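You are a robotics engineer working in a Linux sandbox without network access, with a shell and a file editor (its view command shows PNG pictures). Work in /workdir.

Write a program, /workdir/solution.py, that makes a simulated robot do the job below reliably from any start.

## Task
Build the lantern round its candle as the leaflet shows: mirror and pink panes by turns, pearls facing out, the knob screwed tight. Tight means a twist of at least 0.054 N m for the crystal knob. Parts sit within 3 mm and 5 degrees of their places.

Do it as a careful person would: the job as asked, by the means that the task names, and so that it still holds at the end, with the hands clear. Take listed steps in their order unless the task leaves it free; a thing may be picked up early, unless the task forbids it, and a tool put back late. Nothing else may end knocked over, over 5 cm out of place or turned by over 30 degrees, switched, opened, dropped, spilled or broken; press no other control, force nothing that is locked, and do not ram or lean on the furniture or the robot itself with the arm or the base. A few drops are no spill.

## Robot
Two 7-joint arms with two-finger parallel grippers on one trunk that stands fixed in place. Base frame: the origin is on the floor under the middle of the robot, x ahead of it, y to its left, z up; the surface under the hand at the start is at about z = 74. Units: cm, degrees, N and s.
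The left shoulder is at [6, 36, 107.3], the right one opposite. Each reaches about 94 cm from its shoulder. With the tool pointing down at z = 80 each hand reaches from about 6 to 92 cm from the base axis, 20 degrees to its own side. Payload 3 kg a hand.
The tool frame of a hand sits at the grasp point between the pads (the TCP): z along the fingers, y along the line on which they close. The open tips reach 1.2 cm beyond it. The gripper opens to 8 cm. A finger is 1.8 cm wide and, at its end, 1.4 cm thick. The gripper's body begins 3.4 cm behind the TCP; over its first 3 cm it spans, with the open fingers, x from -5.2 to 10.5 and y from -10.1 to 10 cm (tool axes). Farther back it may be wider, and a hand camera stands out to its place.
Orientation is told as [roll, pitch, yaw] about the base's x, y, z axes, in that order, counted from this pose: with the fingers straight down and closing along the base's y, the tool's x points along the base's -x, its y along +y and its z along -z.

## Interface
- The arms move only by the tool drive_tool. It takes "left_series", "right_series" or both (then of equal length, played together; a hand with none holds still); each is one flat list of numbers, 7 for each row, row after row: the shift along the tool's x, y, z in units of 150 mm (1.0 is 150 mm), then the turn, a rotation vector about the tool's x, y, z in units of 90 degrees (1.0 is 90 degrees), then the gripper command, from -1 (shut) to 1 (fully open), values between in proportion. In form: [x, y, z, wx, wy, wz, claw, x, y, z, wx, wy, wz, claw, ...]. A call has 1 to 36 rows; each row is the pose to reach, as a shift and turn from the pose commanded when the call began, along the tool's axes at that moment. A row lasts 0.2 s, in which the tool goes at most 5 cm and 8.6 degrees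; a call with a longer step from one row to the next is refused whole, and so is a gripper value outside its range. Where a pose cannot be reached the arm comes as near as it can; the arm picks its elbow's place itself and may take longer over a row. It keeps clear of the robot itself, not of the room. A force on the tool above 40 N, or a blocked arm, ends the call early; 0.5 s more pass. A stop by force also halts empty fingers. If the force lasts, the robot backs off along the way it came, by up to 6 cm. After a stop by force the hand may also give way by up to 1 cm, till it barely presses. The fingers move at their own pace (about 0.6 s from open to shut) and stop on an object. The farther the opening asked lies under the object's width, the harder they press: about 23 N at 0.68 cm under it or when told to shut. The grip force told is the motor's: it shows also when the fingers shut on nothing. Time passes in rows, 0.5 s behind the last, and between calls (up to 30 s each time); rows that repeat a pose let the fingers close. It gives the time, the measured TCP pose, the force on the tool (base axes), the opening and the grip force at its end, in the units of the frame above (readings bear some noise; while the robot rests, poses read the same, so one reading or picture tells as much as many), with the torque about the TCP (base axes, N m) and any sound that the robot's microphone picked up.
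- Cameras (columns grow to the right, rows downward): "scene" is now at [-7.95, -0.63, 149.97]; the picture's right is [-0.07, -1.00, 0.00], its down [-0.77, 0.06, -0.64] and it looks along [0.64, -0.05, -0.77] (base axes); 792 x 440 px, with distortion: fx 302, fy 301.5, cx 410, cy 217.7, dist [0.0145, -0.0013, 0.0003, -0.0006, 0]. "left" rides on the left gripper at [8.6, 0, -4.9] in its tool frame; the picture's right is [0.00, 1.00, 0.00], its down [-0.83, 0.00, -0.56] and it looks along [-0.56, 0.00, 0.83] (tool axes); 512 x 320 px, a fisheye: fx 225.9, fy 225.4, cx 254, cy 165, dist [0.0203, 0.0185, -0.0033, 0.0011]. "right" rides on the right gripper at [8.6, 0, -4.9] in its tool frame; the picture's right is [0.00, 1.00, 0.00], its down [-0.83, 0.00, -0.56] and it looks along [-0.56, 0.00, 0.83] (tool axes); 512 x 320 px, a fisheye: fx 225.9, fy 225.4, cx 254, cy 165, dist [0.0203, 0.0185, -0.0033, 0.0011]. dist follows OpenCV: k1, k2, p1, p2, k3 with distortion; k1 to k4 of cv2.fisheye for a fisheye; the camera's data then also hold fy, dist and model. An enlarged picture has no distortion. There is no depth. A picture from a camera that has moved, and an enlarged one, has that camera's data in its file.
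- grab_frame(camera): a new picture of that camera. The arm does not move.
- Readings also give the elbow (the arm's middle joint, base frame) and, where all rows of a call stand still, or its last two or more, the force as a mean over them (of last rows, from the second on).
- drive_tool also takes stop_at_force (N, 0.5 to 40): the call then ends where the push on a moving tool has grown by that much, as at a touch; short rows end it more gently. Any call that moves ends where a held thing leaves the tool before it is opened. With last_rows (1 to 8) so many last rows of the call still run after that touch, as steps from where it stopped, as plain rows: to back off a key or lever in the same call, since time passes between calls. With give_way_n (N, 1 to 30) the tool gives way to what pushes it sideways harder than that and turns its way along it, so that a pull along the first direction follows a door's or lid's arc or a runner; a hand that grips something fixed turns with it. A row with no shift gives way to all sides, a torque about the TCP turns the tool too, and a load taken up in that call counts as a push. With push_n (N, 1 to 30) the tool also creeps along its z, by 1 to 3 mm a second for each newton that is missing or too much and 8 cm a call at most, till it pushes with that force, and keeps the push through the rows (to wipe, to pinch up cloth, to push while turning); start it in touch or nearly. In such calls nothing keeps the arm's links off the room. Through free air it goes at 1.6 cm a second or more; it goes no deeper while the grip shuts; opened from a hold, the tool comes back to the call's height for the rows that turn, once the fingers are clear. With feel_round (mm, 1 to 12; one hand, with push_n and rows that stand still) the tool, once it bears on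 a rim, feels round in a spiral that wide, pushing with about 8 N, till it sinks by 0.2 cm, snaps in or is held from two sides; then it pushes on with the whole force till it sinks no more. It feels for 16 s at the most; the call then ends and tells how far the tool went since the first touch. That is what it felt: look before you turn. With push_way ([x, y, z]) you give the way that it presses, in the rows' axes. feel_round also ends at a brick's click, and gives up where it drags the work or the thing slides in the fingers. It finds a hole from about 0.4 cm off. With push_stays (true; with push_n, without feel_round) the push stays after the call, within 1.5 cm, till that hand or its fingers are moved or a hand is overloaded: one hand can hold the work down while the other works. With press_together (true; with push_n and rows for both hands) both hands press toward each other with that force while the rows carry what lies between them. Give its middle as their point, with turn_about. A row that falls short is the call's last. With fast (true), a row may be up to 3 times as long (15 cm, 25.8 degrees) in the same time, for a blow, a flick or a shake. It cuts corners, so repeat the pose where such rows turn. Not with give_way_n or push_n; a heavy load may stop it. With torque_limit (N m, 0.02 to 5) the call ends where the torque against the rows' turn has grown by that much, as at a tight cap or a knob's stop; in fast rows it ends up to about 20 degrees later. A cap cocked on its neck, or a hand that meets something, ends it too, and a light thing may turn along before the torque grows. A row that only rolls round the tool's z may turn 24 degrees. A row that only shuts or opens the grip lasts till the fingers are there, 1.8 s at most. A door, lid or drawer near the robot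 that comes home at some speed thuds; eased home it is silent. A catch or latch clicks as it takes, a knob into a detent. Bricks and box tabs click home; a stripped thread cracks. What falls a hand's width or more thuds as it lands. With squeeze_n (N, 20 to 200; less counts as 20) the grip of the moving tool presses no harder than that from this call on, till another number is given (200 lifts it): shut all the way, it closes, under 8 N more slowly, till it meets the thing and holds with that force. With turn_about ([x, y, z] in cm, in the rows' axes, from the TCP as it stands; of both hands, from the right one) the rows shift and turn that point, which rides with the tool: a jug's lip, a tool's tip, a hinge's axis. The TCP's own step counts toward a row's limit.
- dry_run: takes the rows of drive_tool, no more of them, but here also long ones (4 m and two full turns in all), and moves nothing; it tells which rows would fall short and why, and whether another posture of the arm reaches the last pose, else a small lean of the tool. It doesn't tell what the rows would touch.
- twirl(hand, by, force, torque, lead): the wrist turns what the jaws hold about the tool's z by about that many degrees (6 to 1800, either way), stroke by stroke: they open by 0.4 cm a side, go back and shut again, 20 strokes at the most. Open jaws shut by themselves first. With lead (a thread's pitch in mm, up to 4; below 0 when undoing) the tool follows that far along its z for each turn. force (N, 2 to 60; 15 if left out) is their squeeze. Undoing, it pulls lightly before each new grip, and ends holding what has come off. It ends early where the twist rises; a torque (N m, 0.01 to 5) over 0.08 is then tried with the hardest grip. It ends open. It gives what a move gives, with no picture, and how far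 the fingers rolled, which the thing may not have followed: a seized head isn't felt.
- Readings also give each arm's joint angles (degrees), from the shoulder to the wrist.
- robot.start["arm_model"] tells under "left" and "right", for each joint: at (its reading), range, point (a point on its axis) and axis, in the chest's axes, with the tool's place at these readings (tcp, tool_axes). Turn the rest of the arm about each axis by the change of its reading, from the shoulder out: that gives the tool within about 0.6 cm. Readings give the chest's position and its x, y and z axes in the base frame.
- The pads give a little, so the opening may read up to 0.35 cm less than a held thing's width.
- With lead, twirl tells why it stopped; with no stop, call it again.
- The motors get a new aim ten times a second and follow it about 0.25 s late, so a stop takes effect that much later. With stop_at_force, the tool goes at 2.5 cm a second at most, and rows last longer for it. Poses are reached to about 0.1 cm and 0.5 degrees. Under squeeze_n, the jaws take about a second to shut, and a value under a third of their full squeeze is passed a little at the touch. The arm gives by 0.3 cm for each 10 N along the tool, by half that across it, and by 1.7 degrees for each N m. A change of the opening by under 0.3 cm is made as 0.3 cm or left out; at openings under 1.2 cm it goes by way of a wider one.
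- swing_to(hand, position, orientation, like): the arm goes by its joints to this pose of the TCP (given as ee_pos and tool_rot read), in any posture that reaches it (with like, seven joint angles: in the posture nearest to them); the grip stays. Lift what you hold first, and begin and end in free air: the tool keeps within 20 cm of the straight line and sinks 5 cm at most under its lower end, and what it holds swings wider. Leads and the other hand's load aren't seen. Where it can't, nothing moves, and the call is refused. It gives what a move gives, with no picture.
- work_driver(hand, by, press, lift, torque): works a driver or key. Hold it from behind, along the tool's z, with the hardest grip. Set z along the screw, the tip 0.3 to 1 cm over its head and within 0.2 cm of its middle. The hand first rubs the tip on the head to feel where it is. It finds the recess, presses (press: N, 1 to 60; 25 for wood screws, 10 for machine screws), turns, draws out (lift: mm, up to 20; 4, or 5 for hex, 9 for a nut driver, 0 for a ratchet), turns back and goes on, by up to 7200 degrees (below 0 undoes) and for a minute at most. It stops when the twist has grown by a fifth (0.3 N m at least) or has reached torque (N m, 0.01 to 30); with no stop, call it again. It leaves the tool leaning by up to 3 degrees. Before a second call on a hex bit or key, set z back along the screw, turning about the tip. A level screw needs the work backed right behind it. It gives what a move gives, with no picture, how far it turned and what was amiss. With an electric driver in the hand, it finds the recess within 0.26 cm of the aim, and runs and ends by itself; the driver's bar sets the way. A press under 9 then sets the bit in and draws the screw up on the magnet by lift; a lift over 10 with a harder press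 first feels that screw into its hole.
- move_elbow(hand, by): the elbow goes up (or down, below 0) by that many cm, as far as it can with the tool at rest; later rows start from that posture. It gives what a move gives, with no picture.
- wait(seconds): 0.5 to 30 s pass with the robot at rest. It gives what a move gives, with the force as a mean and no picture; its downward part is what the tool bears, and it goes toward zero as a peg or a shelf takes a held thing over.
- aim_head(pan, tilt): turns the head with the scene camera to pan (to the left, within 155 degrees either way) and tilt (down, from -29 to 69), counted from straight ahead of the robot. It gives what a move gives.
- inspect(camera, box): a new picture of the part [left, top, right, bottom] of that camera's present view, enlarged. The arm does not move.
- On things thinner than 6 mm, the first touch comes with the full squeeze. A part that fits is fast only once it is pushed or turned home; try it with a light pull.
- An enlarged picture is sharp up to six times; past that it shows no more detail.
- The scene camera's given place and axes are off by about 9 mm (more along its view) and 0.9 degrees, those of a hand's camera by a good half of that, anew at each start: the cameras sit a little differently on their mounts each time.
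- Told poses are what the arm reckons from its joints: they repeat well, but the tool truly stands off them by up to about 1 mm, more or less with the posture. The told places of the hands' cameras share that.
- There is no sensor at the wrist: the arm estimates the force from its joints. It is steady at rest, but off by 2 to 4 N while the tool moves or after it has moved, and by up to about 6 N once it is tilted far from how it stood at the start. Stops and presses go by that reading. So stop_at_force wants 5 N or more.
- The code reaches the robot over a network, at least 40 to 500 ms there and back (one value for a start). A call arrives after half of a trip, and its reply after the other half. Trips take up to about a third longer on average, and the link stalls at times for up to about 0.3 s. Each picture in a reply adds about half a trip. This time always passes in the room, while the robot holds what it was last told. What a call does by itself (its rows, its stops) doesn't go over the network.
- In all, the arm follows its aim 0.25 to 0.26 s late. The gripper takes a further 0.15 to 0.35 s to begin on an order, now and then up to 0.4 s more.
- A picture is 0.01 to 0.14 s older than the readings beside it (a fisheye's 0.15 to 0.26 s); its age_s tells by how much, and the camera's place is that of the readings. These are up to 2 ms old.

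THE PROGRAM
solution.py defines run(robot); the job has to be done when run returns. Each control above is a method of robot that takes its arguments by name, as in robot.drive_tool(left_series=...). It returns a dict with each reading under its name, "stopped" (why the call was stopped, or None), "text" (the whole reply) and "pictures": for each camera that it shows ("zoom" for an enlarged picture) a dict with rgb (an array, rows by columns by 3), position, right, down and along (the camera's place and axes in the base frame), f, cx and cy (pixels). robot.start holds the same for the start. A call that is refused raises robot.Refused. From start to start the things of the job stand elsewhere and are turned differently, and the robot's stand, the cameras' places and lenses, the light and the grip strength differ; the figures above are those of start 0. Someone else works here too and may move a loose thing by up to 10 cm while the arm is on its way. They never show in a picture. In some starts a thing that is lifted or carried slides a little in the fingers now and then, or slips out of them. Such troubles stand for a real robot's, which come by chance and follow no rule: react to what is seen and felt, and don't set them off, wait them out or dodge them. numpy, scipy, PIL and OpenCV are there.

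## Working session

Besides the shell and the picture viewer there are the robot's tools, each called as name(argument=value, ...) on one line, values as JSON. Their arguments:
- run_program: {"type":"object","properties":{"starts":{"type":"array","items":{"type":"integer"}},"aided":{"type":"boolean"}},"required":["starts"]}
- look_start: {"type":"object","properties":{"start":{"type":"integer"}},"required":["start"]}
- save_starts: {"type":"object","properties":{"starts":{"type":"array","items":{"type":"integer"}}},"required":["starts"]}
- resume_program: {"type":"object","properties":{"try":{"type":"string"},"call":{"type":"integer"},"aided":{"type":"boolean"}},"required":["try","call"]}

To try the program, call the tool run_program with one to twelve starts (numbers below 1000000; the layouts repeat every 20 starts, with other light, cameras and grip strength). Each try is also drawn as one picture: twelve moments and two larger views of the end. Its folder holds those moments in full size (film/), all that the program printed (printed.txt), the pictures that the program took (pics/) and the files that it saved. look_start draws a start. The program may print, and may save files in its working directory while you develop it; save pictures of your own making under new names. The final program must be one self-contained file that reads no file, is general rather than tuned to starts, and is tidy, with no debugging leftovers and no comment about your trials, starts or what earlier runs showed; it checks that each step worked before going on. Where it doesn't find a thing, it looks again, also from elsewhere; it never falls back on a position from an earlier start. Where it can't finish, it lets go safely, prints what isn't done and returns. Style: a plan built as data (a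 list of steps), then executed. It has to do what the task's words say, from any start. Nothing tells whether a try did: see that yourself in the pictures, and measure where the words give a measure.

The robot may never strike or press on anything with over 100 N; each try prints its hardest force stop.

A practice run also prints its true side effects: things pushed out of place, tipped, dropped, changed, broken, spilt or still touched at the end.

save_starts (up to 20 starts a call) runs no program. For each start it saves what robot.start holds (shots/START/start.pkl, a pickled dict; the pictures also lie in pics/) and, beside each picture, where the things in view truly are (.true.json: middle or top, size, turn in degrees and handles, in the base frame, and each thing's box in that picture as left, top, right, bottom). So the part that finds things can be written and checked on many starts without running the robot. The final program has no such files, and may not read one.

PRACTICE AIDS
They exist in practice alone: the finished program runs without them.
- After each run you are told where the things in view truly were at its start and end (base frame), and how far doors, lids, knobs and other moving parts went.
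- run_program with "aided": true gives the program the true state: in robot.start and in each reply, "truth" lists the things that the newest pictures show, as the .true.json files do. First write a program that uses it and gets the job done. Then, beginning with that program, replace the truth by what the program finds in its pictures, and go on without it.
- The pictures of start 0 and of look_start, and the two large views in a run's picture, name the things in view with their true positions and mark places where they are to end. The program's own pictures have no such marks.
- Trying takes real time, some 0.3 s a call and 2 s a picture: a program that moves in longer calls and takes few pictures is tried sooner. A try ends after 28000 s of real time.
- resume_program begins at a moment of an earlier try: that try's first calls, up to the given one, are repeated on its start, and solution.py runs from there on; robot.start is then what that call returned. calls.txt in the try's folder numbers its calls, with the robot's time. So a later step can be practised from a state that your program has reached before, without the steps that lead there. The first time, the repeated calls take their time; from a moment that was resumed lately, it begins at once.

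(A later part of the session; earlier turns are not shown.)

```bash
cd /workdir; wc -l src/*.py; grep -v scan runs/026_start126/out.txt | tail -80
```

```text
  146 src/1_geometry.py
  299 src/2_shapes.py
  325 src/3_vision.py
  205 src/4_robot.py
  729 src/5_job.py
 1704 total
   [322] home_in 0.3s: roof 0.91/210 err -0.04 -0.13 0.28 yaw -0.0 tilt 0.1/0
   [324] feel right x1 short 0.04 (enough 0.30) at [ 67.06 -13.46  81.56] t 512.8
   [335] fit_pair 1.4s: frame 0.69/757 err -0.02 -0.11 0.19 yaw 0.1 tilt 0.0/0 | roof 0.83/363 err -0.06 -0.11 0.16 yaw -0.1 tilt 0.2/0
   [338] feel right x2 short 0.80 (enough 0.65) at [67.76  7.51 90.15] t 536.2
   [348] home_in 0.3s: roof 0.90/426 err -0.03 -0.12 0.21 yaw 0.1 tilt 0.1/0
Done: put the roof on
   [361] identify 0.8s: knob 0.98/161 err -0.09 -0.13 0.31 yaw 0.3 tilt 80.0/80
   [373] identify 0.8s: mat 0.94/340 err -0.06 -0.11 0.09 yaw -0.4 tilt 0.0/0
   [377] home_in 0.2s: knob 0.20/85 err -10.62 0.09 -0.39 yaw 168.6 tilt 80.0/146
  set the knob on the stud: the knob is no longer where it was
   [394] identify 0.8s: knob 0.62/163 err 0.27 -0.30 -0.22 yaw 169.4 tilt 80.0/146
   [400] identify 0.8s: knob 0.40/171 err -11.39 11.18 -1.81 yaw 18.0 tilt 80.0/146
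   [420] identify 0.8s: knob 0.71/163 err 0.13 -0.22 -0.33 yaw 168.2 tilt 80.0/146
   [433] identify 0.8s: mat 1.00/340 err -0.07 -0.12 0.09 yaw -0.4 tilt 0.0/0
   [438] home_in 0.2s: knob 0.75/83 err 0.05 -0.11 -0.33 yaw 165.4 tilt 80.0/146
   [440] feel right x1 short 0.03 (enough 0.30) at [ 61.26 -19.52  77.44] t 707.0
   [447] feel right x2 short 0.57 (enough 0.50) at [ 61.94 -20.63  77.44] t 719.2
   [462] identify 0.8s: knob 0.69/161 err 0.22 -0.19 -0.34 yaw 126.6 tilt 80.0/146
   [468] identify 0.8s: knob 0.45/173 err -12.84 -3.31 -1.42 yaw -65.7 tilt 80.0/146
   [488] identify 0.8s: knob 0.66/161 err 0.18 -0.19 -0.30 yaw 126.2 tilt 80.0/146
   [494] identify 0.8s: knob 0.37/162 err 7.19 -4.17 -1.41 yaw 119.3 tilt 80.0/146
   [508] identify 0.9s: knob 0.39/187 err 21.23 39.54 -0.66 yaw -62.8 tilt 80.0/146
   [514] identify 0.8s: knob 0.62/167 err 20.93 50.85 -1.78 yaw 38.5 tilt 80.0/146
   [526] identify 0.8s: knob 0.44/174 err -12.84 -3.32 -1.64 yaw -65.0 tilt 80.0/146
   [533] identify 0.7s: knob 0.34/157 err -37.76 -3.66 -0.27 yaw -19.8 tilt 80.0/146
   [545] identify 0.8s: knob 0.46/174 err -12.86 -3.27 -1.49 yaw -64.8 tilt 80.0/146
   [551] identify 0.8s: knob 0.28/158 err -32.92 -16.43 -0.23 yaw 109.0 tilt 80.0/146
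   [564] identify 0.8s: knob 0.42/171 err -12.10 11.87 -1.83 yaw -65.7 tilt 80.0/146
   [570] identify 0.8s: knob 0.37/164 err -25.71 30.60 -1.45 yaw -163.0 tilt 80.0/146
   [585] identify 0.9s: knob 0.29/163 err -21.98 28.04 -1.73 yaw 26.7 tilt 80.0/146
   [591] identify 0.8s: knob 0.42/154 err -25.90 36.57 -0.15 yaw -147.1 tilt 80.0/146
   [603] identify 0.8s: knob 0.42/161 err -26.06 70.06 -0.49 yaw -174.0 tilt 80.0/146
   [609] identify 0.7s: knob 0.29/175 err -21.08 47.41 -1.92 yaw -61.6 tilt 80.0/146
   [622] identify 0.8s: knob 0.69/162 err 0.22 -0.21 -0.32 yaw 125.7 tilt 80.0/146
   [628] identify 0.8s: knob 0.36/162 err 7.17 -4.20 -1.36 yaw 119.2 tilt 80.0/146
   [642] identify 0.9s: knob 0.33/163 err 9.06 10.03 -1.77 yaw -158.0 tilt 80.0/146
   [649] identify 0.9s: knob 0.33/162 err 9.06 10.00 -1.73 yaw -158.0 tilt 80.0/146
   [663] identify 0.9s: knob 0.79/43 err -0.18 28.13 -1.67 yaw -138.4 tilt 80.0/146
   [671] identify 0.8s: knob 0.37/113 err -6.91 45.95 -1.83 yaw 118.9 tilt 80.0/146
   [684] identify 0.8s: knob 0.89/28 err -3.37 61.08 -1.74 yaw -156.5 tilt 80.0/146
   [691] identify 0.8s: knob 0.45/104 err -4.54 48.37 -0.33 yaw 26.6 tilt 80.0/146
  set the knob on the stud: the knob is nowhere to be seen
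   [703] identify 0.8s: knob 0.67/161 err -0.06 0.13 -0.34 yaw -179.6 tilt 80.0/146
   [709] identify 0.8s: knob 0.35/171 err 8.45 -3.05 -1.56 yaw 28.8 tilt 80.0/146
   [728] identify 0.8s: knob 0.60/186 err 22.05 51.82 0.36 yaw -70.4 tilt 180.0/146
   [734] identify 0.8s: knob 0.47/175 err 22.51 45.25 -0.34 yaw 172.0 tilt 80.0/146
   [746] identify 0.8s: knob 0.68/161 err -0.06 0.19 -0.43 yaw -178.5 tilt 80.0/146
   [752] identify 0.8s: knob 0.33/171 err 8.41 -3.06 -1.58 yaw 27.7 tilt 80.0/146
   [764] identify 0.9s: knob 0.37/171 err -13.69 -2.18 -1.29 yaw 27.0 tilt 80.0/146
   [770] identify 0.8s: knob 0.29/161 err -33.14 -16.84 -1.25 yaw -147.3 tilt 80.0/146
   [782] identify 0.8s: knob 0.42/171 err -13.64 -2.33 -1.98 yaw 22.5 tilt 80.0/146
   [788] identify 0.7s: knob 0.22/163 err -13.22 8.14 -1.43 yaw -155.1 tilt 80.0/146
   [800] identify 0.8s: knob 0.31/172 err -11.88 11.76 -1.63 yaw -67.1 tilt 80.0/146
   [806] identify 0.8s: knob 0.24/178 err -11.81 14.46 -0.82 yaw 25.9 tilt 80.0/146
   [819] identify 0.8s: knob 0.50/176 err -26.07 36.65 -1.31 yaw -106.9 tilt 80.0/146
   [825] identify 0.7s: knob 0.44/175 err -24.39 27.99 -1.39 yaw 117.8 tilt 80.0/146
   [837] identify 0.8s: knob 0.83/63 err -12.24 61.21 -1.88 yaw -63.1 tilt 80.0/146
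   [843] identify 0.7s: knob 0.79/71 err -12.99 61.29 -1.81 yaw -150.1 tilt 80.0/146
   [855] identify 0.8s: knob 0.69/161 err -0.05 0.23 -0.48 yaw -178.0 tilt 80.0/146
   [861] identify 0.8s: knob 0.36/172 err 8.28 -2.99 -1.64 yaw 34.0 tilt 80.0/146
   [874] identify 0.9s: knob 0.38/162 err 8.10 10.90 -1.93 yaw 123.1 tilt 80.0/146
   [880] identify 0.7s: knob 0.19/172 err 0.82 14.09 -1.21 yaw 26.8 tilt 80.0/146
   [895] identify 0.7s: knob 0.51/85 err 1.97 47.62 -0.22 yaw 114.1 tilt 80.0/146
   [901] identify 0.8s: knob 0.05/19 err -6.26 50.43 -0.73 yaw -164.0 tilt 80.0/146
   [913] identify 0.8s: knob 0.35/85 err 3.02 60.89 -0.25 yaw -159.6 tilt 80.0/146
   [919] identify 0.8s: knob 0.34/102 err -4.09 61.57 -0.55 yaw -152.2 tilt 80.0/146
  set the knob on the stud: the knob is nowhere to be seen
   [934] identify 0.7s: knob 0.74/134 err -0.34 -0.29 -0.95 yaw -62.0 tilt 0.0/146
   [939] home_in 0.2s: knob 0.64/86 err -0.32 -0.24 -0.95 yaw -62.0 tilt 0.0/146
   [941] feel right x1 short 0.03 (enough 0.30) at [ 61.99 -20.65  76.52] t 1611.0
   [953] fit_pair 0.7s: roof 0.90/464 err -0.04 -0.11 0.23 yaw 0.2 tilt 0.1/0 | knob 0.40/177 err -0.04 -0.48 -0.75 yaw 152.7 tilt 2.7/146
  set the knob on the stud: the knob does not hang in the fingers as it should
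   [964] fit_pair 0.7s: roof 0.88/468 err -0.04 -0.07 0.22 yaw 0.2 tilt 0.0/0 | knob 0.34/166 err -0.18 -0.51 -0.56 yaw -163.1 tilt 2.4/146
  set the knob on the stud: the knob does not hang in the fingers as it should
   [974] fit_pair 0.7s: roof 0.88/466 err -0.06 -0.09 0.24 yaw 0.2 tilt 0.0/0 | knob 0.37/183 err -0.17 -0.35 -0.73 yaw -172.5 tilt 3.3/146
  set the knob on the stud: the knob does not hang in the fingers as it should
   [985] fit_pair 0.7s: roof 0.90/467 err -0.05 -0.09 0.24 yaw 0.2 tilt 0.0/0 | knob 0.39/174 err -0.08 -0.38 -0.73 yaw 102.0 tilt 4.7/146
  set the knob on the stud: the knob does not hang in the fingers as it should
   [989] feel right x1 short 0.33 (enough 0.50) at [ 61.91 -20.57  76.54] t 1666.4
Not done: set the knob on the stud; screw the knob tight; take the hands away
```

```bash
cd /workdir; cat src/5_job.py
```

```text
# ------------------------------------------------------------------ the job

CRUISE = 24.0           # height over the table at which the fingers cross it
SIGHT = 35.0            # from a hand's camera to what it looks for
AROUND = 13.0           # how far round a place one look searches
KNOB_SEAT = shift(z=BOSS_TOP + KNOB_FOOT)       # on the roof, screwed down
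THREAD, THREAD_PITCH = 0.6, 0.1                 # how far the knob screws down, in all and in one turn
TIGHT = 0.054           # N m
# Wrist turns (from the middle of its range, toward straight ahead) and pitches for measuring a camera.
CAMERA_POSES = [(90, -20), (45, 0), (0, -20), (0, 18), (-80, 10)]
# The share of its edges that has to show before a thing counts as found, and as still where it was.
ENOUGH = {"frame": 0.55, "stand": 0.62, "mat": 0.55, "candle": 0.62, "roof": 0.58, "knob": 0.7, "mirror pane": 0.55,
          "pink pane": 0.5, "fallen candle": 0.62, "fallen mirror pane": 0.65, "fallen pink pane": 0.65}
STILL_THERE = 0.52


@dataclass(frozen=True)
class Grasp:
    """A way of gripping a part."""
    tools: list         # tool poses in the part's own frame
    widths: tuple       # between which the opening lies while the part is held
    gap: float          # the opening with which the fingers come in round it
    period: int = 360   # the part looks the same after a turn by this much
    short: float = 0.5  # the fingers may stop so far short of their place


@dataclass(frozen=True)
class Fitting:
    """How one kind of part is held and put in."""
    grasp: Grasp
    sway: tuple         # how far it may hang off its grip, along and about its own axes
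    slide: float        # how far it can slide down and still be held
    hover: float        # height over its seat at which it is measured
    seated: float       # it is safe to let go when it stops no higher than this over its seat
    play: tuple         # how far it can be off its seat once it is in


def from_above(height, yaws=(0,), pitches=(0,), rest=np.eye(4)):
    """Grips over the middle of a part that rests in a given way."""
    return [between(rest, tool_at((0, 0, height), yaw, pitch)) for yaw, pitch in product(yaws, pitches)]


def from_aside(heights, pitches, depth):
    """Grips across a part that leave its top end free, the fingertips so far past its middle."""
    def tips(pitch):
        return 1.2 * np.cos(np.radians(pitch)) + 0.9 * abs(np.sin(np.radians(pitch)))

    return [turn(x=90) @ tool_at((0, height, tips(pitch) - depth), 90, pitch)
            for height, pitch in product(heights, pitches)]


CANDLE_GRASP = Grasp(from_above(2.475), (4.1, 4.75), gap=6.5, period=15)
PANE_GRASP = Grasp(from_above(3.65, (0, 180), (0, 14, -14)), (0.1, 0.6), gap=2.5)
ROOF_GRASP = Grasp(from_above(3.55), (2.45, 3.1), gap=5.0, period=60)
KNOB_GRASP = Grasp(from_above(0.1, pitches=(0, -28)), (2.35, 3.0), gap=4.6, period=15)
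FALLEN_CANDLE_GRASP = Grasp(from_aside((-1.6, -2.5), (0, -15, -28), 1.3), (4.1, 4.75), gap=6.5)
FALLEN_PANE_GRASP = Grasp(from_aside((1,), (0, -15, -30), 1.0) + from_aside((-1.6, -4.2), range(0, -61, -15), 1.0),
                          (4.2, 4.9), gap=6.5, short=1.1)
PRESS_GRASP = Grasp(from_above(1.2 + PANE_THICKNESS / 2, range(0, 360, 15), (0, -18), turn(x=-90)), (0, 0), gap=0)
# A lying knob is gripped high to be moved, any way round if need be, and aslant to be stood up.
LYING = turn(y=KNOB_LEAN)
HIGH_GRASPS = [Grasp(from_above(0.75, (0, 180), (0, -28), LYING), (2.35, 3.0), gap=4.6),
               Grasp(from_above(0.75, range(0, 360, 15), (0, -28), LYING), (2.3, 4.1), gap=6.2)]
SLANT_GRASP = Grasp([from_above(0, (180,), (-22,), LYING)[0] @ shift(z=-0.45)], (2.35, 3.0), gap=4.6)
HEAD_GRASP = Grasp(from_above(0.1, (180,), rest=turn(y=180)), (2.35, 3.0), gap=4.6, period=15)
LAID = shift(z=1.3) @ LYING
STOOD = shift(z=KNOB_FOOT + 0.05) @ turn(y=6)       # it is let go leaning, so that the palm stays off the mat

PANE = Fitting(PANE_GRASP, sway=(0.3, 0.1, 0.3, 1, 5, 1), slide=2.8, hover=13.5, seated=2.2,
               play=(0.1, 0.03, 0.8, 0, 0, 0))
FITTING = {
    "candle": Fitting(CANDLE_GRASP, sway=(0.3, 0.15, 0.3, 1, 3, 0), slide=2.2, hover=13.0, seated=0.25,
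                      play=(0.3, 0.3, 0.8, 2, 2, 0)),
    "mirror pane": PANE, "pink pane": PANE,
    "roof": Fitting(ROOF_GRASP, sway=(0.4, 0.15, 0.3, 2, 6, 2), slide=1.2, hover=9.0, seated=0.6,
                    play=(0.3, 0.3, 0.8, 2, 2, 0)),
    "knob": Fitting(KNOB_GRASP, sway=(0.3, 0.15, 0.3, 4, 4, 0), slide=0.8, hover=2.2, seated=0.2,
                    play=(0.3, 0.3, 0.8, 0, 0, 0)),
}


class Job:
    def __init__(self, robot):
        self.link = Link(robot)
        self.hands = [Hand(self.link, side) for side in ("left", "right")]
        self.level = TABLE
        self.things = {}        # name -> the part on the table, as a hand's camera last saw it
        self.leads = {}         # name -> the place to look first for a part that is not among them
        self.clearing = None    # the place that the candle has left free
        self.fitter = None      # the hand that has lowered a part which is not yet known to sit
        self.setbacks = 0       # how often the present step has failed

    # ---- keeping track

    @property
    def frame(self):
        return self.things["frame"]

    @property
    def midline(self):
        return self.frame.place[1] if "frame" in self.things else 0

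    @property
    def cruise(self):
        return self.level + CRUISE

    @property
    def variation(self):
        """A turn of the usual viewpoints, so that each new try looks from elsewhere."""
        return (0, 14, -14)[self.setbacks % 3]

    def other(self, hand):
        return self.hands[hand is self.hands[0]]

    def loaded(self):
        return next((hand for hand in self.hands if hand.load), None)

    def hand_for(self, place):
        """The hand on that side of the lantern."""
        return self.hands[int(place[1] < self.midline)]

    def others(self, *names):
        return [part for name, part in self.things.items() if name not in names]

    def forget(self, name):
        if name in self.things:
            self.leads[name] = self.things.pop(name).place

    def obstacles(self, part):
        """Points on all that a hand could meet when it goes for a part."""
        skins = [other.skin() for other in with_riders(self.others()) if apart(other.pose, part.pose)[0] > 1]
        return np.vstack(skins + [hand.skin() for hand in self.hands if hand.load])

    def effort(self, hand, tool, obstacles):
        """What speaks against a tool pose: the arm stretched, the wrist far turned, the hand leaning into line
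        with the forearm or near something, a failure there before."""
        strain, clear = hand.strain(tool), room(tool, HAND_BODY, obstacles)
        stretch = max(hand.stretch(tool), hand.stretch(lifted(tool, self.cruise)))
        allowed = WRIST_RANGE - 6 + min(10, -stretch / 2)       # a bent arm can help by swinging its elbow
        return (100 * max(0, stretch + 3) ** 2 + strain ** 2 / 100 + 30 * max(0, strain - allowed) ** 2
                + (180 - tilt_of(tool)) * max(0, 14 - span(hand.elbow(tool), 0)) ** 2 + 6 * max(0, 8 - clear) ** 2
                + 5000 * (clear < 0.2 or stretch > -0.3) + 2500 * hand.has_missed(tool))

    def has_room(self, tool, grasp, obstacles):
        """Whether a hand can get near enough to a grip, and its fingers shut there on nothing else."""
        raised, jaws = shift(z=grasp.short) @ tool, finger_boxes(grasp.widths[0])
        boxes = [*HAND_BODY, *finger_boxes(grasp.gap), *jaws]
        corners = [corner for box in boxes for corner in product(*np.reshape(box, (3, 2)))]
        tall = obstacles[obstacles[:, 2] > self.level + STAND_TOP + 1]
        return (carry(raised, corners)[:, 2].min() > self.level and room(raised, boxes, obstacles) > 0
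                and room(tool, jaws, tall) > 0.3)

    # ---- looking

    def park(self, hand):
        hand.gap = hand.gap if hand.load else FULL_OPENING
        hand.travel(hand.home, self.cruise, leeway=5)
        if not hand.load:
            hand.unwind()

    def make_room(self, hand, place, within=34):
        if span(place_of(self.other(hand).tool), place) < within:
            self.park(self.other(hand))

    def look(self, hand, points):
        return hand.look(points, [solid for each in self.hands for solid in each.solids()])

    def look_from(self, hand, points, turned, pitch=0.0, distance=SIGHT):
        """A picture of some points from above, with the wrist turned so far from the middle of its range."""
        target = points.mean(0)
        self.make_room(hand, target)
        yaw = hand.easy_yaw(target) + hand.sign * turned
        hand.gap = FULL_OPENING
        hand.travel(hand.viewpoint(target, distance, yaw, pitch), self.cruise - 1, rest=1, leeway=5)
        return self.look(hand, points)

    def sightings(self, kinds, known=()):
        """For each kind, the places where the head's camera sees its like, the best first."""
        self.clear()
        self.link.call("aim_head", pan=-3, tilt=50)
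        picture = self.link.call("grab_frame", camera="scene")["pictures"]["scene"]
        camera, found = Camera("scene", picture), {kind: [] for kind in kinds}
        for y in np.linspace(*WORK_Y, 7)[1::2]:
            tile = list(product(WORK_X, (y - 32, y + 32), (self.level, self.level + 12)))
            reply = self.link.call("inspect", camera="scene", box=camera.box(camera_pose(picture), tile))
            view = View(reply["pictures"]["zoom"], camera).blot_out(known)
            for kind in kinds:
                found[kind] += scan([view], kind, np.array([np.mean(WORK_X), y, self.level]), (30, 21))
        return {kind: [place_of(pose) for pose in likeliest(found[kind])] for kind in kinds}

    def places_to_look(self, name):
        """Where a thing was last seen, then where the head sees its like, then all over the table."""
        yield self.things[name].place if name in self.things else self.leads[name]
        for places in zip(*self.sightings(forms_of(name), self.others(name)).values()):
            yield from places
        yield from product((42, 64), self.midline + np.arange(-33, 34, 22))

    def examine(self, name, place, hand=None):
        """Look for a thing round a place; returns whether closer pictures bear it out."""
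        def views_of(points):
            turns = [70] if hand.camera.doubt else [70, -20]
            return [self.look_from(hand, points, turned + self.variation).blot_out(known) for turned in turns]

        hand = hand or (self.other(self.loaded()) if self.loaded() else self.hand_for(place))
        known, shape = self.others(name), SHAPES[name]
        aside = np.clip(place[1] - self.midline, -36, 36)       # farther out the arm could meet the room
        middle = np.array([np.clip(place[0], 38, 74), self.midline + aside, self.level])
        wide = views_of(middle + drum(shape.radius + AROUND, -2, shape.high - shape.low + 2))
        for kind in forms_of(name):
            for pose in likeliest(scan(wide, kind, middle, AROUND), 2):
                views = views_of(Part(kind, pose).hull(2))
                part = identify(views, kind, (*pose[:2, 3], self.level), solids_of(known))
                if part.share >= ENOUGH[kind] and part.count >= (100 if part.shape.thin else 75):
                    self.things[name] = part
                    return True
        return False

    def find(self, name, hand=None):
        if any(self.examine(name, place, hand) for place in self.places_to_look(name)):
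            return self.things[name]
        raise Trouble(f"the {name} is nowhere to be seen")

    def number_sides(self, yaw, riders=()):
        """Turn the frame's own axes by whole sides, till x points as near to a heading as can be."""
        sides = round(wrap(yaw - heading(self.frame.pose[:, 0])) / 60)
        self.things["frame"] = replace(self.frame, pose=self.frame.pose @ turn(z=60 * sides), riders=riders)

    def watch(self, hand, seat):
        """Put a hand beside the lantern, where its camera sees the face of a part on that seat."""
        face = (self.frame.pose @ seat)[:3, 1] * (span(place_of(seat), 0) > 1)
        yaw = max(-hand.sign * np.arange(45, 106, 15),
                  key=lambda yaw: abs(face @ toward(yaw)) - 0.005 * abs(abs(yaw) - 75))
        pose = hand.viewpoint(self.frame.place + 12 * Z, 41, yaw + self.variation, -26, 34)
        if apart(pose, hand.tool)[0] > 1.5:
            hand.gap = FULL_OPENING
            hand.travel(pose, self.cruise, rest=1, leeway=5)

    def measure(self, hand, base, part):
        """Fit a part and what it goes on to pictures from both hands."""
        under = base.hull(1) if base.kind == "frame" else carry(base.pose, drum(6, 0, 5))
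        lower = np.minimum(part.hull(0.5), (np.inf, np.inf, hand.tool[2, 3] - 1))
        both = np.r_[under, part.hull(1)]
        views = [self.look(hand, under), self.look(hand, lower), self.look(self.other(hand), both)]
        if hand.load:
            part = replace(part, pose=hand.tool @ hand.load.pose)
        elif part.kind == "roof":       # once it is on, it hides most of the frame
            return base, home_in(views[:-1], part)
        base, part = fit_pair(views, base.loosened(0.8, (0.1, 0 if base.kind == "frame" else 2, 5)), part)
        return base, either_face(views[1:], part) if hand.load and hand.grasp is PANE_GRASP else part

    # ---- taking and putting

    def choose(self, parts, grasps, goals=()):
        """The easiest hand, part, grasp and grip for taking one of some parts to one of some poses.

        Of the grasps, the first that has room is used. The part comes back turned, by its symmetry, to suit the grip.
        """
        for grasp in grasps:
            options = []
            for thing, hand in product(parts, (hand for hand in self.hands if not hand.load)):
                near = self.obstacles(thing)
                side = 400 * (hand is not self.hand_for(thing.place)) - 5 * span(thing.place, self.other(hand).shoulder)
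                for grip in grasp.tools:
                    putting = min((self.effort(hand, goal @ grip, near) for goal in goals), default=0)
                    for yaw in range(0, 360, grasp.period):
                        part = replace(thing, pose=thing.pose @ turn(z=yaw))
                        tool = part.pose @ grip
                        if hand.stretch(tool) < 0 and self.has_room(tool, grasp, near):
                            cost = self.effort(hand, tool, near) + 15 * (180 - tilt_of(tool)) + putting + side
                            options.append((cost, hand, part, grasp, grip))
            if options:
                return min(options, key=lambda option: option[0])[1:]
        raise Blocked(f"no hand can get at the {parts[0].kind}")

    def take(self, parts, grasps, goals=(), guide=None):
        """Grip one of some like parts and lift it; returns the hand.

        The guide is the thing on the table by which the last correction is made: the part or its stand.
< truncated lines 279-420 >
...place")
        self.release(hand)

    def sits(self, kind, seat):
        """Whether the cameras show a part on its seat."""
        hand, pose = self.fitter, self.frame.pose @ seat
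        hand.move(lifted(hand.aim, max(pose[2, 3] + SHAPES[kind].high + 7, self.cruise - 2)), rest=1)
        self.watch(self.other(hand), seat)
        base = self.base_for(kind)
        seen, part = self.measure(hand, base, Part(kind, pose, FITTING[kind].play))
        off, lean = apart(between(seen.pose, part.pose), between(base.pose, pose))
        return part.share >= ENOUGH[kind] - 0.1 and off < 0.3 and lean < 5

    def build_in(self, kind, seats, fetch):
        """Fetch a part, put it on one of its seats (in the frame's own frame) and see that it sits."""
        last = self.frame
        if last.share < STILL_THERE:
            self.find("frame")
            self.number_sides(heading(last.pose[:, 0]), last.riders)
        if self.loaded() or not (self.fitter and self.sits(kind, seats[0])):
            self.fitter = None
            hand = self.loaded() or fetch([self.frame.pose @ seat for seat in seats])
            self.insert(hand if hand.load.kind == kind else self.hand_over(hand), seats)
            if not self.sits(kind, seats[0]):
                raise Trouble(f"the {kind} does not show in its place")
        self.things["frame"] = replace(self.frame, riders=(*self.frame.riders, Part(kind, seats[0])))
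        self.fitter = None

    # ---- the steps

    def survey(self):
        for kind, places in self.sightings(("frame", "stand", "candle", "roof")).items():
            self.leads[kind] = places[0]

    def calibrate(self, side):
        hand = next(hand for hand in self.hands if hand.side == side)
        frame, views, frames = self.find("frame", hand), [], []
        for turned, pitch in CAMERA_POSES:
            view = self.look_from(hand, frame.hull(3), turned + self.variation, pitch, distance=29)
            seen = home_in([view], frame.loosened(0.5, (0.5, 2, 3)))
            if seen.share >= ENOUGH["frame"]:
                views, frames = views + [view], frames + [seen]
        if len(views) < 4:
            raise Trouble("too few pictures show the frame")
        level_doubt = 0.3 if self.other(hand).camera.doubt else 0.02
        error, pose, discord = measure_camera(views, frames, self.level, level_doubt)
        if discord > 4:
            raise Trouble("the pictures of the frame disagree")
        hand.camera.error, hand.camera.doubt, self.level = error, 0, pose[2, 3]
        self.things["frame"] = replace(frame, pose=pose)
        self.number_sides(heading(frame.place - self.hand_for(self.leads["stand"]).shoulder) - 30)

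    def fit_candle(self):
        def fetch(goals):
            candle = self.find("candle")
            if self.clearing is None:
                self.clearing = self.leads["knob"] = self.leads["mat"] = candle.place - CANDLE_HEIGHT / 2 * Z
            if candle.kind == "candle":
                return self.take([candle], [CANDLE_GRASP], goals)
            self.find("roof")       # the hand has to go low, and must keep clear of it
            return self.take([candle], [FALLEN_CANDLE_GRASP])

        seats = [shift(z=FLOOR + CANDLE_HEIGHT / 2) @ turn(z=yaw) for yaw in range(0, 360, 60)]
        self.build_in("candle", seats, fetch)

    def read_stand(self):
        """Find the stand and tell for each slot what pane is in it, and which way its pearls face."""
        stand = self.find("stand")
        self.forget("stand")
        hand = self.hand_for(stand.place)
        along = wrap(heading(stand.pose[:, 0]) - hand.easy_yaw(stand.place), 180) * hand.sign
        turns = np.clip(along + np.array([75, 0, -75]) + self.variation, -145, 145)
        views = [self.look_from(hand, stand.hull(2), turned, -8, distance=34) for turned in turns]
        stand = home_in(views, stand.loosened(0.4))
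        if stand.share < STILL_THERE:
            raise Trouble("the stand is no longer where it was")
        panes = [read_slot(views, stand, slot) for slot in STAND_SLOTS]
        self.things["stand"] = replace(stand, riders=tuple(pane for pane in panes if pane))

    def way_out(self, hand, stray):
        """The tool pose and the shift with which a lying pane is best slid away from what is beside it."""
        def freedom(way):
            path = [shift(*share * way) @ stray.pose for share in (0.2, 0.5, 1)]
            near_edge = max(0, WORK_X[0] + 14 - path[-1][0, 3])
            return sum(min(3, room(pose, [over], near)) for pose in path) - near_edge - 0.05 * path[-1][0, 3]

        near, over = self.obstacles(stray), (-PANE_WIDTH / 2, PANE_WIDTH / 2, -3, 0, -PANE_HEIGHT / 2, PANE_HEIGHT / 2)
        for way in sorted((5 * toward(angle) for angle in range(0, 360, 10)), key=freedom)[:-9:-1]:
            swept = np.vstack([near - share * way for share in np.linspace(0, 1, 4)])
            tools = [tool for tool in stray.pose @ PRESS_GRASP.tools if self.has_room(tool, PRESS_GRASP, swept)]
            if tools and tilt_of(stray.pose) > 60:
                return min(tools, key=lambda tool: self.effort(hand, tool, swept)), shift(*way)
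        raise Blocked(f"no hand can get at the {stray.kind}")

    def draw_out(self, stray):
        hand = self.hand_for(stray.place)
        tool, slide = self.way_out(hand, stray)
        self.make_room(hand, stray.place)
        hand.gap = 0
        hand.travel(shift(z=2.5) @ tool, self.cruise)
        if hand.feel(shift(z=-0.8) @ tool, 0.2, pace=0.3) < 1.6:
            hand.drive(hand.path(slide @ hand.aim, 0.4), push_n=6)
        hand.aim = hand.tool
        hand.move(shift(z=3) @ hand.aim, pace=1.5)

    def take_stray(self, name):
        for _ in range(4):
            stray = self.find(name)     # on its pearls it lies askew, but the jaws have to stay level
            stray = replace(stray, pose=stray.pose @ turn(z=heading(stray.pose[2]) + 90))
            try:
                return self.take([stray, replace(stray, pose=stray.pose @ turn(y=180))], [FALLEN_PANE_GRASP])
            except Blocked:
                self.draw_out(stray)
        raise Blocked(f"the fallen {name} does not come free")

    def fetch_pane(self, name, goals):
        """Take a pane that has been dropped, if there is room for that, or else one from the stand."""
        def standing():
            return [pane for pane in self.things["stand"].cargo() if pane.kind == name]

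        def dropped():
            return name in self.leads and len(standing()) < wanted

        wanted = 3 - sum(rider.kind == name for rider in self.frame.riders)
        if "stand" not in self.things:
            self.read_stand()
        elif len(standing()) != wanted and not (dropped() and self.examine(name, next(self.places_to_look(name)))):
            self.read_stand()
        try:
            if dropped():
                return self.take_stray(name)
        except Blocked:
            if not standing():
                raise
        if not standing():
            raise Trouble(f"no {name} is left in the stand")
        return self.take(standing(), [PANE_GRASP], goals, guide=self.things["stand"])

    def fit_pane(self, name, side):
        seat = turn(z=30 + 60 * side) @ shift(GROOVE, 0, FLOOR + PANE_HEIGHT / 2) @ turn(z=90)
        self.build_in(name, [seat], lambda goals: self.fetch_pane(name, goals))

    def fit_roof(self):
        seats = [shift(z=ROOF_LEVEL) @ turn(z=yaw) for yaw in range(0, 360, 60)]
        self.build_in("roof", seats, lambda goals: self.take([self.find("roof")], [ROOF_GRASP], goals))

    def knob_spot(self):
        """The place and the way round on the mat at which a lying knob is most easily stood up.

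        The hand comes to lean far over in that, which the wrist allows best inward and across the arm.
        """
        mat = self.find("mat")
        self.forget("mat")
        hand, grip = self.hand_for(mat.place), SLANT_GRASP.tools[0]
        near = np.vstack([part.skin() for part in with_riders(self.others("knob"))])
        far = sorted(carry(mat.pose, MAT_SPOTS), key=lambda place: span(place, hand.shoulder))[2:]
        spots = [shift(*place) @ turn(z=heading(hand.shoulder - place) - hand.sign * across)
                 for place in far for across in range(30, 91, 10)]
        return min(spots, key=lambda spot: sum(self.effort(hand, spot @ pose @ grip, near) for pose in (LAID, STOOD)))

    def upright_knob(self):
        """Find the knob; a lying one is laid ready on the mat and stood up there."""
        spot = None
        for _ in range(6):
            knob = self.find("knob")
            if tilt_of(knob.pose) < 45:
                return knob
            spot = self.knob_spot() if spot is None else spot
            off, turned = apart(knob.pose, spot @ LAID)
            if off < 2 and turned < 30:
                grasps, goal = [SLANT_GRASP], shift(*place_of(spot)) @ turn(z=heading(knob.pose[:, 2])) @ STOOD
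            elif tilt_of(knob.pose) < 135:
                grasps, goal = HIGH_GRASPS, spot @ LAID
            else:       # it stands on its head, and is let go aslant so that it tips over
                grasps, goal = [HEAD_GRASP], spot @ LAID @ turn(y=155 - KNOB_LEAN)
            hand = self.take([knob], grasps, [goal])
            self.put_down(hand, goal @ np.linalg.inv(hand.load.pose))
            self.leads["knob"] = place_of(spot)
        raise Trouble("the knob does not stay upright")

    def fit_knob(self):
        hand = self.loaded()
        if hand and hand.grasp is not KNOB_GRASP:
            self.put_down(hand, hand.source)
        seats = [shift(z=ROOF_LEVEL + THREAD) @ KNOB_SEAT @ turn(z=yaw) for yaw in range(0, 360, 30)]
        self.build_in("knob", seats, lambda goals: self.take([self.upright_knob()], [KNOB_GRASP], goals))

    def knob_height(self, hand):
        """Measure from above the knob on its stud; returns the roof and how far the knob is from its seat."""
        roof = self.base_for("knob")
        place = carry(roof.pose, place_of(KNOB_SEAT))
        hand.travel(tool_at(place + 4.5 * Z, hand.easy_yaw(place)), self.cruise - 1.5, rest=1)
        self.watch(self.other(hand), KNOB_SEAT)
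        halfway = Part("knob", roof.pose @ KNOB_SEAT @ shift(z=THREAD / 2), (0.2, 0.2, 0.7, 0, 0, 0))
        roof, knob = self.measure(hand, roof, halfway)
        if roof.share < STILL_THERE or knob.share < ENOUGH["knob"]:
            raise Trouble("the knob does not show on its stud")
        return roof, between(roof.pose @ KNOB_SEAT, knob.pose)[2, 3]

    def tighten(self):
        hand = min(self.hands, key=lambda hand: span(place_of(hand.tool), self.frame.place))
        hand.gap, stopped = KNOB_GRASP.gap, False
        for _ in range(8):
            roof, height = self.knob_height(hand)
            tool = placed(hand.aim, carry(roof.pose @ KNOB_SEAT, (0, 0, height + 0.1)))
            if hand.feel(tool, 0.3) > 0.5:
                raise Trouble("the fingers met something over the knob")
            if stopped and height < 0.2 and self.resists(hand):
                return
            reply = self.link.call("twirl", hand=hand.side, by=1200, force=15, torque=1.3 * TIGHT,
                                   lead=10 * THREAD_PITCH)
            hand.aim, stopped = hand.tool, bool(reply["stopped"])
            hand.fingers(KNOB_GRASP.gap)
        raise Trouble("the knob does not come tight")

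    @staticmethod
    def resists(hand):
        """Try the knob with a slow turn; whether it stands more than the twist that counts as tight."""
        hand.fingers(0)
        held = hand.opening > KNOB_GRASP.widths[0] - 0.15
        reply = hand.drive([hand.aim @ turn(z=angle) for angle in np.arange(0.5, 12, 0.5)], torque_limit=1.6 * TIGHT)
        hand.fingers(KNOB_GRASP.gap)
        return held and "torque" in (reply["stopped"] or "")

    def clear(self):
        for hand in self.hands:
            self.park(hand)

    # ---- when a step fails

    def recover(self):
        """Get both hands up into free air; one without a sound grip opens first."""
        for hand in self.hands:
            hand.aim = hand.tool
            try:
                if hand.load:
                    self.check_grip(hand)
            except Trouble as trouble:
                print(f"  {trouble}")
            try:
                if not hand.load and hand.gap < FULL_OPENING:
                    self.release(hand)
                if hand.aim[2, 3] < self.cruise - 3:
                    hand.move(lifted(hand.aim, self.cruise), pace=2, leeway=5)
                if hand.missed and not hand.load and hand is not self.fitter:
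                    self.park(hand)
            except Trouble as trouble:
                print(f"  {trouble}")

    def give_up(self):
        """Put back what is held and take the hands away."""
        try:
            if self.loaded():
                self.put_down(self.loaded(), self.loaded().source)
            self.clear()
        except Trouble as trouble:
            print(f"  {trouble}")


@dataclass(frozen=True)
class Step:
    text: str
    action: object
    arguments: tuple = ()
    tries: int = 7


PLAN = [
    Step("look the table over", Job.survey),
    Step("measure how the right camera sits", Job.calibrate, ("right",), 3),
    Step("measure how the left camera sits", Job.calibrate, ("left",), 3),
    Step("stand the candle in the ring", Job.fit_candle),
    # Side 0 is the farthest from the arm by the stand. The far sides come first, while there is a choice of panes.
    *(Step(f"slide a mirror pane into side {side}", Job.fit_pane, ("mirror pane", side)) for side in (1, 5, 3)),
    *(Step(f"slide a pink pane into side {side}", Job.fit_pane, ("pink pane", side)) for side in (0, 2, 4)),
    Step("put the roof on", Job.fit_roof),
    Step("set the knob on the stud", Job.fit_knob),
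    Step("screw the knob tight", Job.tighten, (), 3),
    Step("take the hands away", Job.clear),
]


def perform(job, step):
    """Try a step till it has worked; returns whether it has."""
    for job.setbacks in range(step.tries):
        try:
            step.action(job, *step.arguments)
            return True
        except Trouble as trouble:
            print(f"  {step.text}: {trouble}")
            job.recover()
            if isinstance(trouble, Blocked):
                break
    return False


def run(robot):
    job, steps, postponed = Job(robot), list(PLAN), []
    while steps:
        step = steps.pop(0)
        alike = sum(other.action is step.action for other in steps)
        if perform(job, step):
            print(f"Done: {step.text}")
        elif alike and step not in postponed and not job.loaded():      # its like may clear the way for it
            postponed.append(step)
            steps.insert(alike, step)
        else:
            job.give_up()
            print("Not done: " + "; ".join(step.text for step in (step, *steps)))
            return
```

```bash
cd /workdir; sed -n 275,425p src/5_job.py
```

```text
    def take(self, parts, grasps, goals=(), guide=None):
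        """Grip one of some like parts and lift it; returns the hand.

        The guide is the thing on the table by which the last correction is made: the part or its stand.
        """
        hand, part, grasp, grip = self.choose(parts, grasps, goals)
        guide = guide or part
        tool = between(guide.pose, part.pose @ grip)
        self.make_room(hand, part.place)
        hand.travel(lifted(part.pose @ grip, self.cruise), self.cruise, leeway=2)
        hand.gap = grasp.gap
        self.forget(guide.name)
        for _ in range(3):
            hand.move(shift(z=4.5) @ guide.pose @ tool, rest=1)
            if guide.shape.thin:
                break
            slack = (0, guide.shape.slack[1] / 4, guide.shape.slack[2])
            seen = home_in([self.look(hand, guide.hull(2))], guide.loosened(1.5, slack), solids_of(self.others()))
            if seen.share < STILL_THERE:
                raise Trouble(f"the {guide.kind} is no longer where it was")
            moved, guide = apart(guide.pose @ tool, seen.pose @ tool)[0], seen
            if moved < 0.4:
                break
        hand.move(shift(z=3.5) @ guide.pose @ tool, pace=1)
        self.seize(hand, Part(part.kind, guide.pose @ tool @ np.linalg.inv(grip)), grasp, grip)
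        firm = hand.opening
        hand.move(shift(z=3) @ hand.aim, pace=1.5)
        self.check_grip(hand)
        if guide.riders and hand.opening < firm - 0.015:    # the pads sink in further where little is between them
            hand.feel(hand.source, 0.3)
            self.release(hand)
            raise Trouble(f"the {part.kind} slid in the fingers and is back in its slot")
        if guide.riders:
            left = [rider for rider in guide.riders if span(place_of(rider.pose), place_of(tool)) > 3]
            self.things[guide.name] = replace(guide, riders=tuple(left))
        return hand

    def seize(self, hand, part, grasp, grip):
        """Feel the fingers in round a part and shut them."""
        if hand.feel(part.pose @ grip, grasp.short - 0.2) > grasp.short:
            raise Trouble(f"the fingers met something at the {part.kind}")
        hand.fingers(0)
        hand.load, hand.grasp, hand.source = Part(part.kind, between(hand.tool, part.pose)), grasp, hand.tool
        self.check_grip(hand)

    def check_grip(self, hand):
        if not hand.grasp.widths[0] < hand.opening < hand.grasp.widths[1]:
            name, hand.load = hand.load.name, None
            self.leads[name] = place_of(hand.tool)
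            if span(self.leads[name], self.frame.place) < GROOVE + 1:       # it may have fallen onto its seat
                self.fitter = hand
            raise Trouble(f"the {name} is not held as it should be")

    def hand_over(self, giver):
        """Pass a part that was picked up lying to the other hand, which takes it by its top end; returns that hand."""
        taker, grasps = self.other(giver), [FITTING[giver.load.name].grasp]
        self.park(taker)
        self.park(giver)
        between_hands = tilt_of(giver.load.pose @ FINGERS_DOWN)
        giver.move(tool_at((46, 0, self.level + 36), -90 * giver.sign, 10 - between_hands / 2), pace=2)
        self.check_grip(giver)
        held = Part(giver.load.name, giver.tool @ giver.load.pose, (0.5, 1, 1, 10, 10, 10))
        _, part, grasp, grip = self.choose([held], grasps)
        taker.gap = grasp.gap
        taker.move(part.pose @ grip @ shift(z=-16))
        taker.move(part.pose @ grip @ shift(z=-8), rest=1)
        views = [self.look(hand, held.hull(2.5)) for hand in self.hands]
        guesses = [giver.tool @ turn(y=swing) @ giver.load.pose @ turn(z=yaw)
                   for swing, yaw in product(range(-30, 31, 5), (0, 180))]
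        seen = home_in(views, replace(held, pose=search(views, held.shape, guesses, grid((1, 1, 1), 0.2), 0.2)[0][1]))
        if seen.share < ENOUGH[seen.kind]:
            raise Trouble(f"the {seen.kind} does not hang in the fingers as it should")
        _, part, grasp, grip = self.choose([seen], grasps)
        taker.move(part.pose @ grip @ shift(z=-4), pace=1)
        self.seize(taker, part, grasp, grip)
        taker.source = shift(*self.clearing - part.shape.low * Z) @ grasp.tools[0]
        self.release(giver)
        giver.move(giver.aim @ shift(z=-10))
        self.park(giver)
        self.check_grip(taker)
        return taker

    @staticmethod
    def release(hand):
        """Open a little and draw the fingers off."""
        hand.fingers(hand.opening + 1.3)
        hand.load = None
        hand.move(hand.aim @ shift(z=-3.5), pace=1.5)

    def put_down(self, hand, tool):
        """Set the load down on the table with the tool at about this pose."""
        way = np.linspace(place_of(hand.tool), place_of(tool), 20)
        free = all(span(way, thing.place).min() > thing.shape.radius + 14 for thing in self.others())
        hand.travel(shift(z=3) @ tool, tool[2, 3] + 5 if free and hand.load.kind == "knob" else self.cruise)
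        hand.feel(shift(z=-0.3) @ tool, 0.5, pace=0.3)
        self.release(hand)

    def base_for(self, kind):
        return next(part for part in self.frame.cargo() if part.kind == "roof") if kind == "knob" else self.frame

    def measure_load(self, hand, base):
        way, load = FITTING[hand.load.kind], hand.load
        hand.load = replace(load, pose=load.pose @ shift(z=-way.slide / 2))
        doubt = np.add(way.sway, (0, 0, way.slide / 2, 0, 0, 0))
        try:
            base, held = self.measure(hand, base, replace(hand.load.carried(hand.tool), doubt=doubt))
        finally:
            hand.load = load
        if base.kind == "frame":
            self.things["frame"] = base
        if base.share < STILL_THERE:
            raise Trouble(f"the {base.kind} is no longer where it was")
        if held.share < ENOUGH[held.kind]:
            raise Trouble(f"the {held.kind} does not hang in the fingers as it should")
        if between(hand.tool @ load.pose, held.pose)[1, 1] < 0:
            hand.load = replace(load, pose=load.pose @ turn(z=180))
            raise Trouble(f"the {held.kind} has its pearls on the other face")
        return base, held

    def insert(self, hand, seats):
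        """Measure the load over one of its seats, lower it there and let go."""
        kind, way, gripped = hand.load.kind, FITTING[hand.load.kind], np.linalg.inv(hand.load.pose)
        base = self.base_for(kind)
        deepest = min((self.frame.pose @ seat @ gripped for seat in seats), key=hand.strain)
        seat = between(base.pose, deepest @ hand.load.pose)
        self.make_room(hand, base.place, within=21)
        hand.travel(shift(z=way.hover) @ deepest, self.cruise, rest=1)
        self.check_grip(hand)
        self.watch(self.other(hand), seats[0])
        for _ in range(4):
            self.check_grip(hand)
            base, held = self.measure_load(hand, base)
            goal = base.pose @ seat @ between(held.pose, hand.tool)
            over = lifted(goal, hand.tool[2, 3])
            off, lean = apart(over, hand.tool)
            hand.move(over, pace=1, rest=1)
            if off < 0.35 and np.radians(lean) * held.shape.size < 0.24:
                break
        else:
            raise Trouble(f"the {kind} does not keep still over its place")
        self.fitter = hand
        beyond = max(0, goal[2, 3] - deepest[2, 3]) + 0.4
        high = hand.feel(shift(z=-beyond) @ goal, beyond + 0.2, pace=0.3 if kind == "knob" else 0.5) - beyond
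        self.check_grip(hand)
        if high > way.seated:
            raise Trouble(f"the {kind} stuck {high:.1f} cm over its place")
        self.release(hand)

    def sits(self, kind, seat):
        """Whether the cameras show a part on its seat."""
        hand, pose = self.fitter, self.frame.pose @ seat
```

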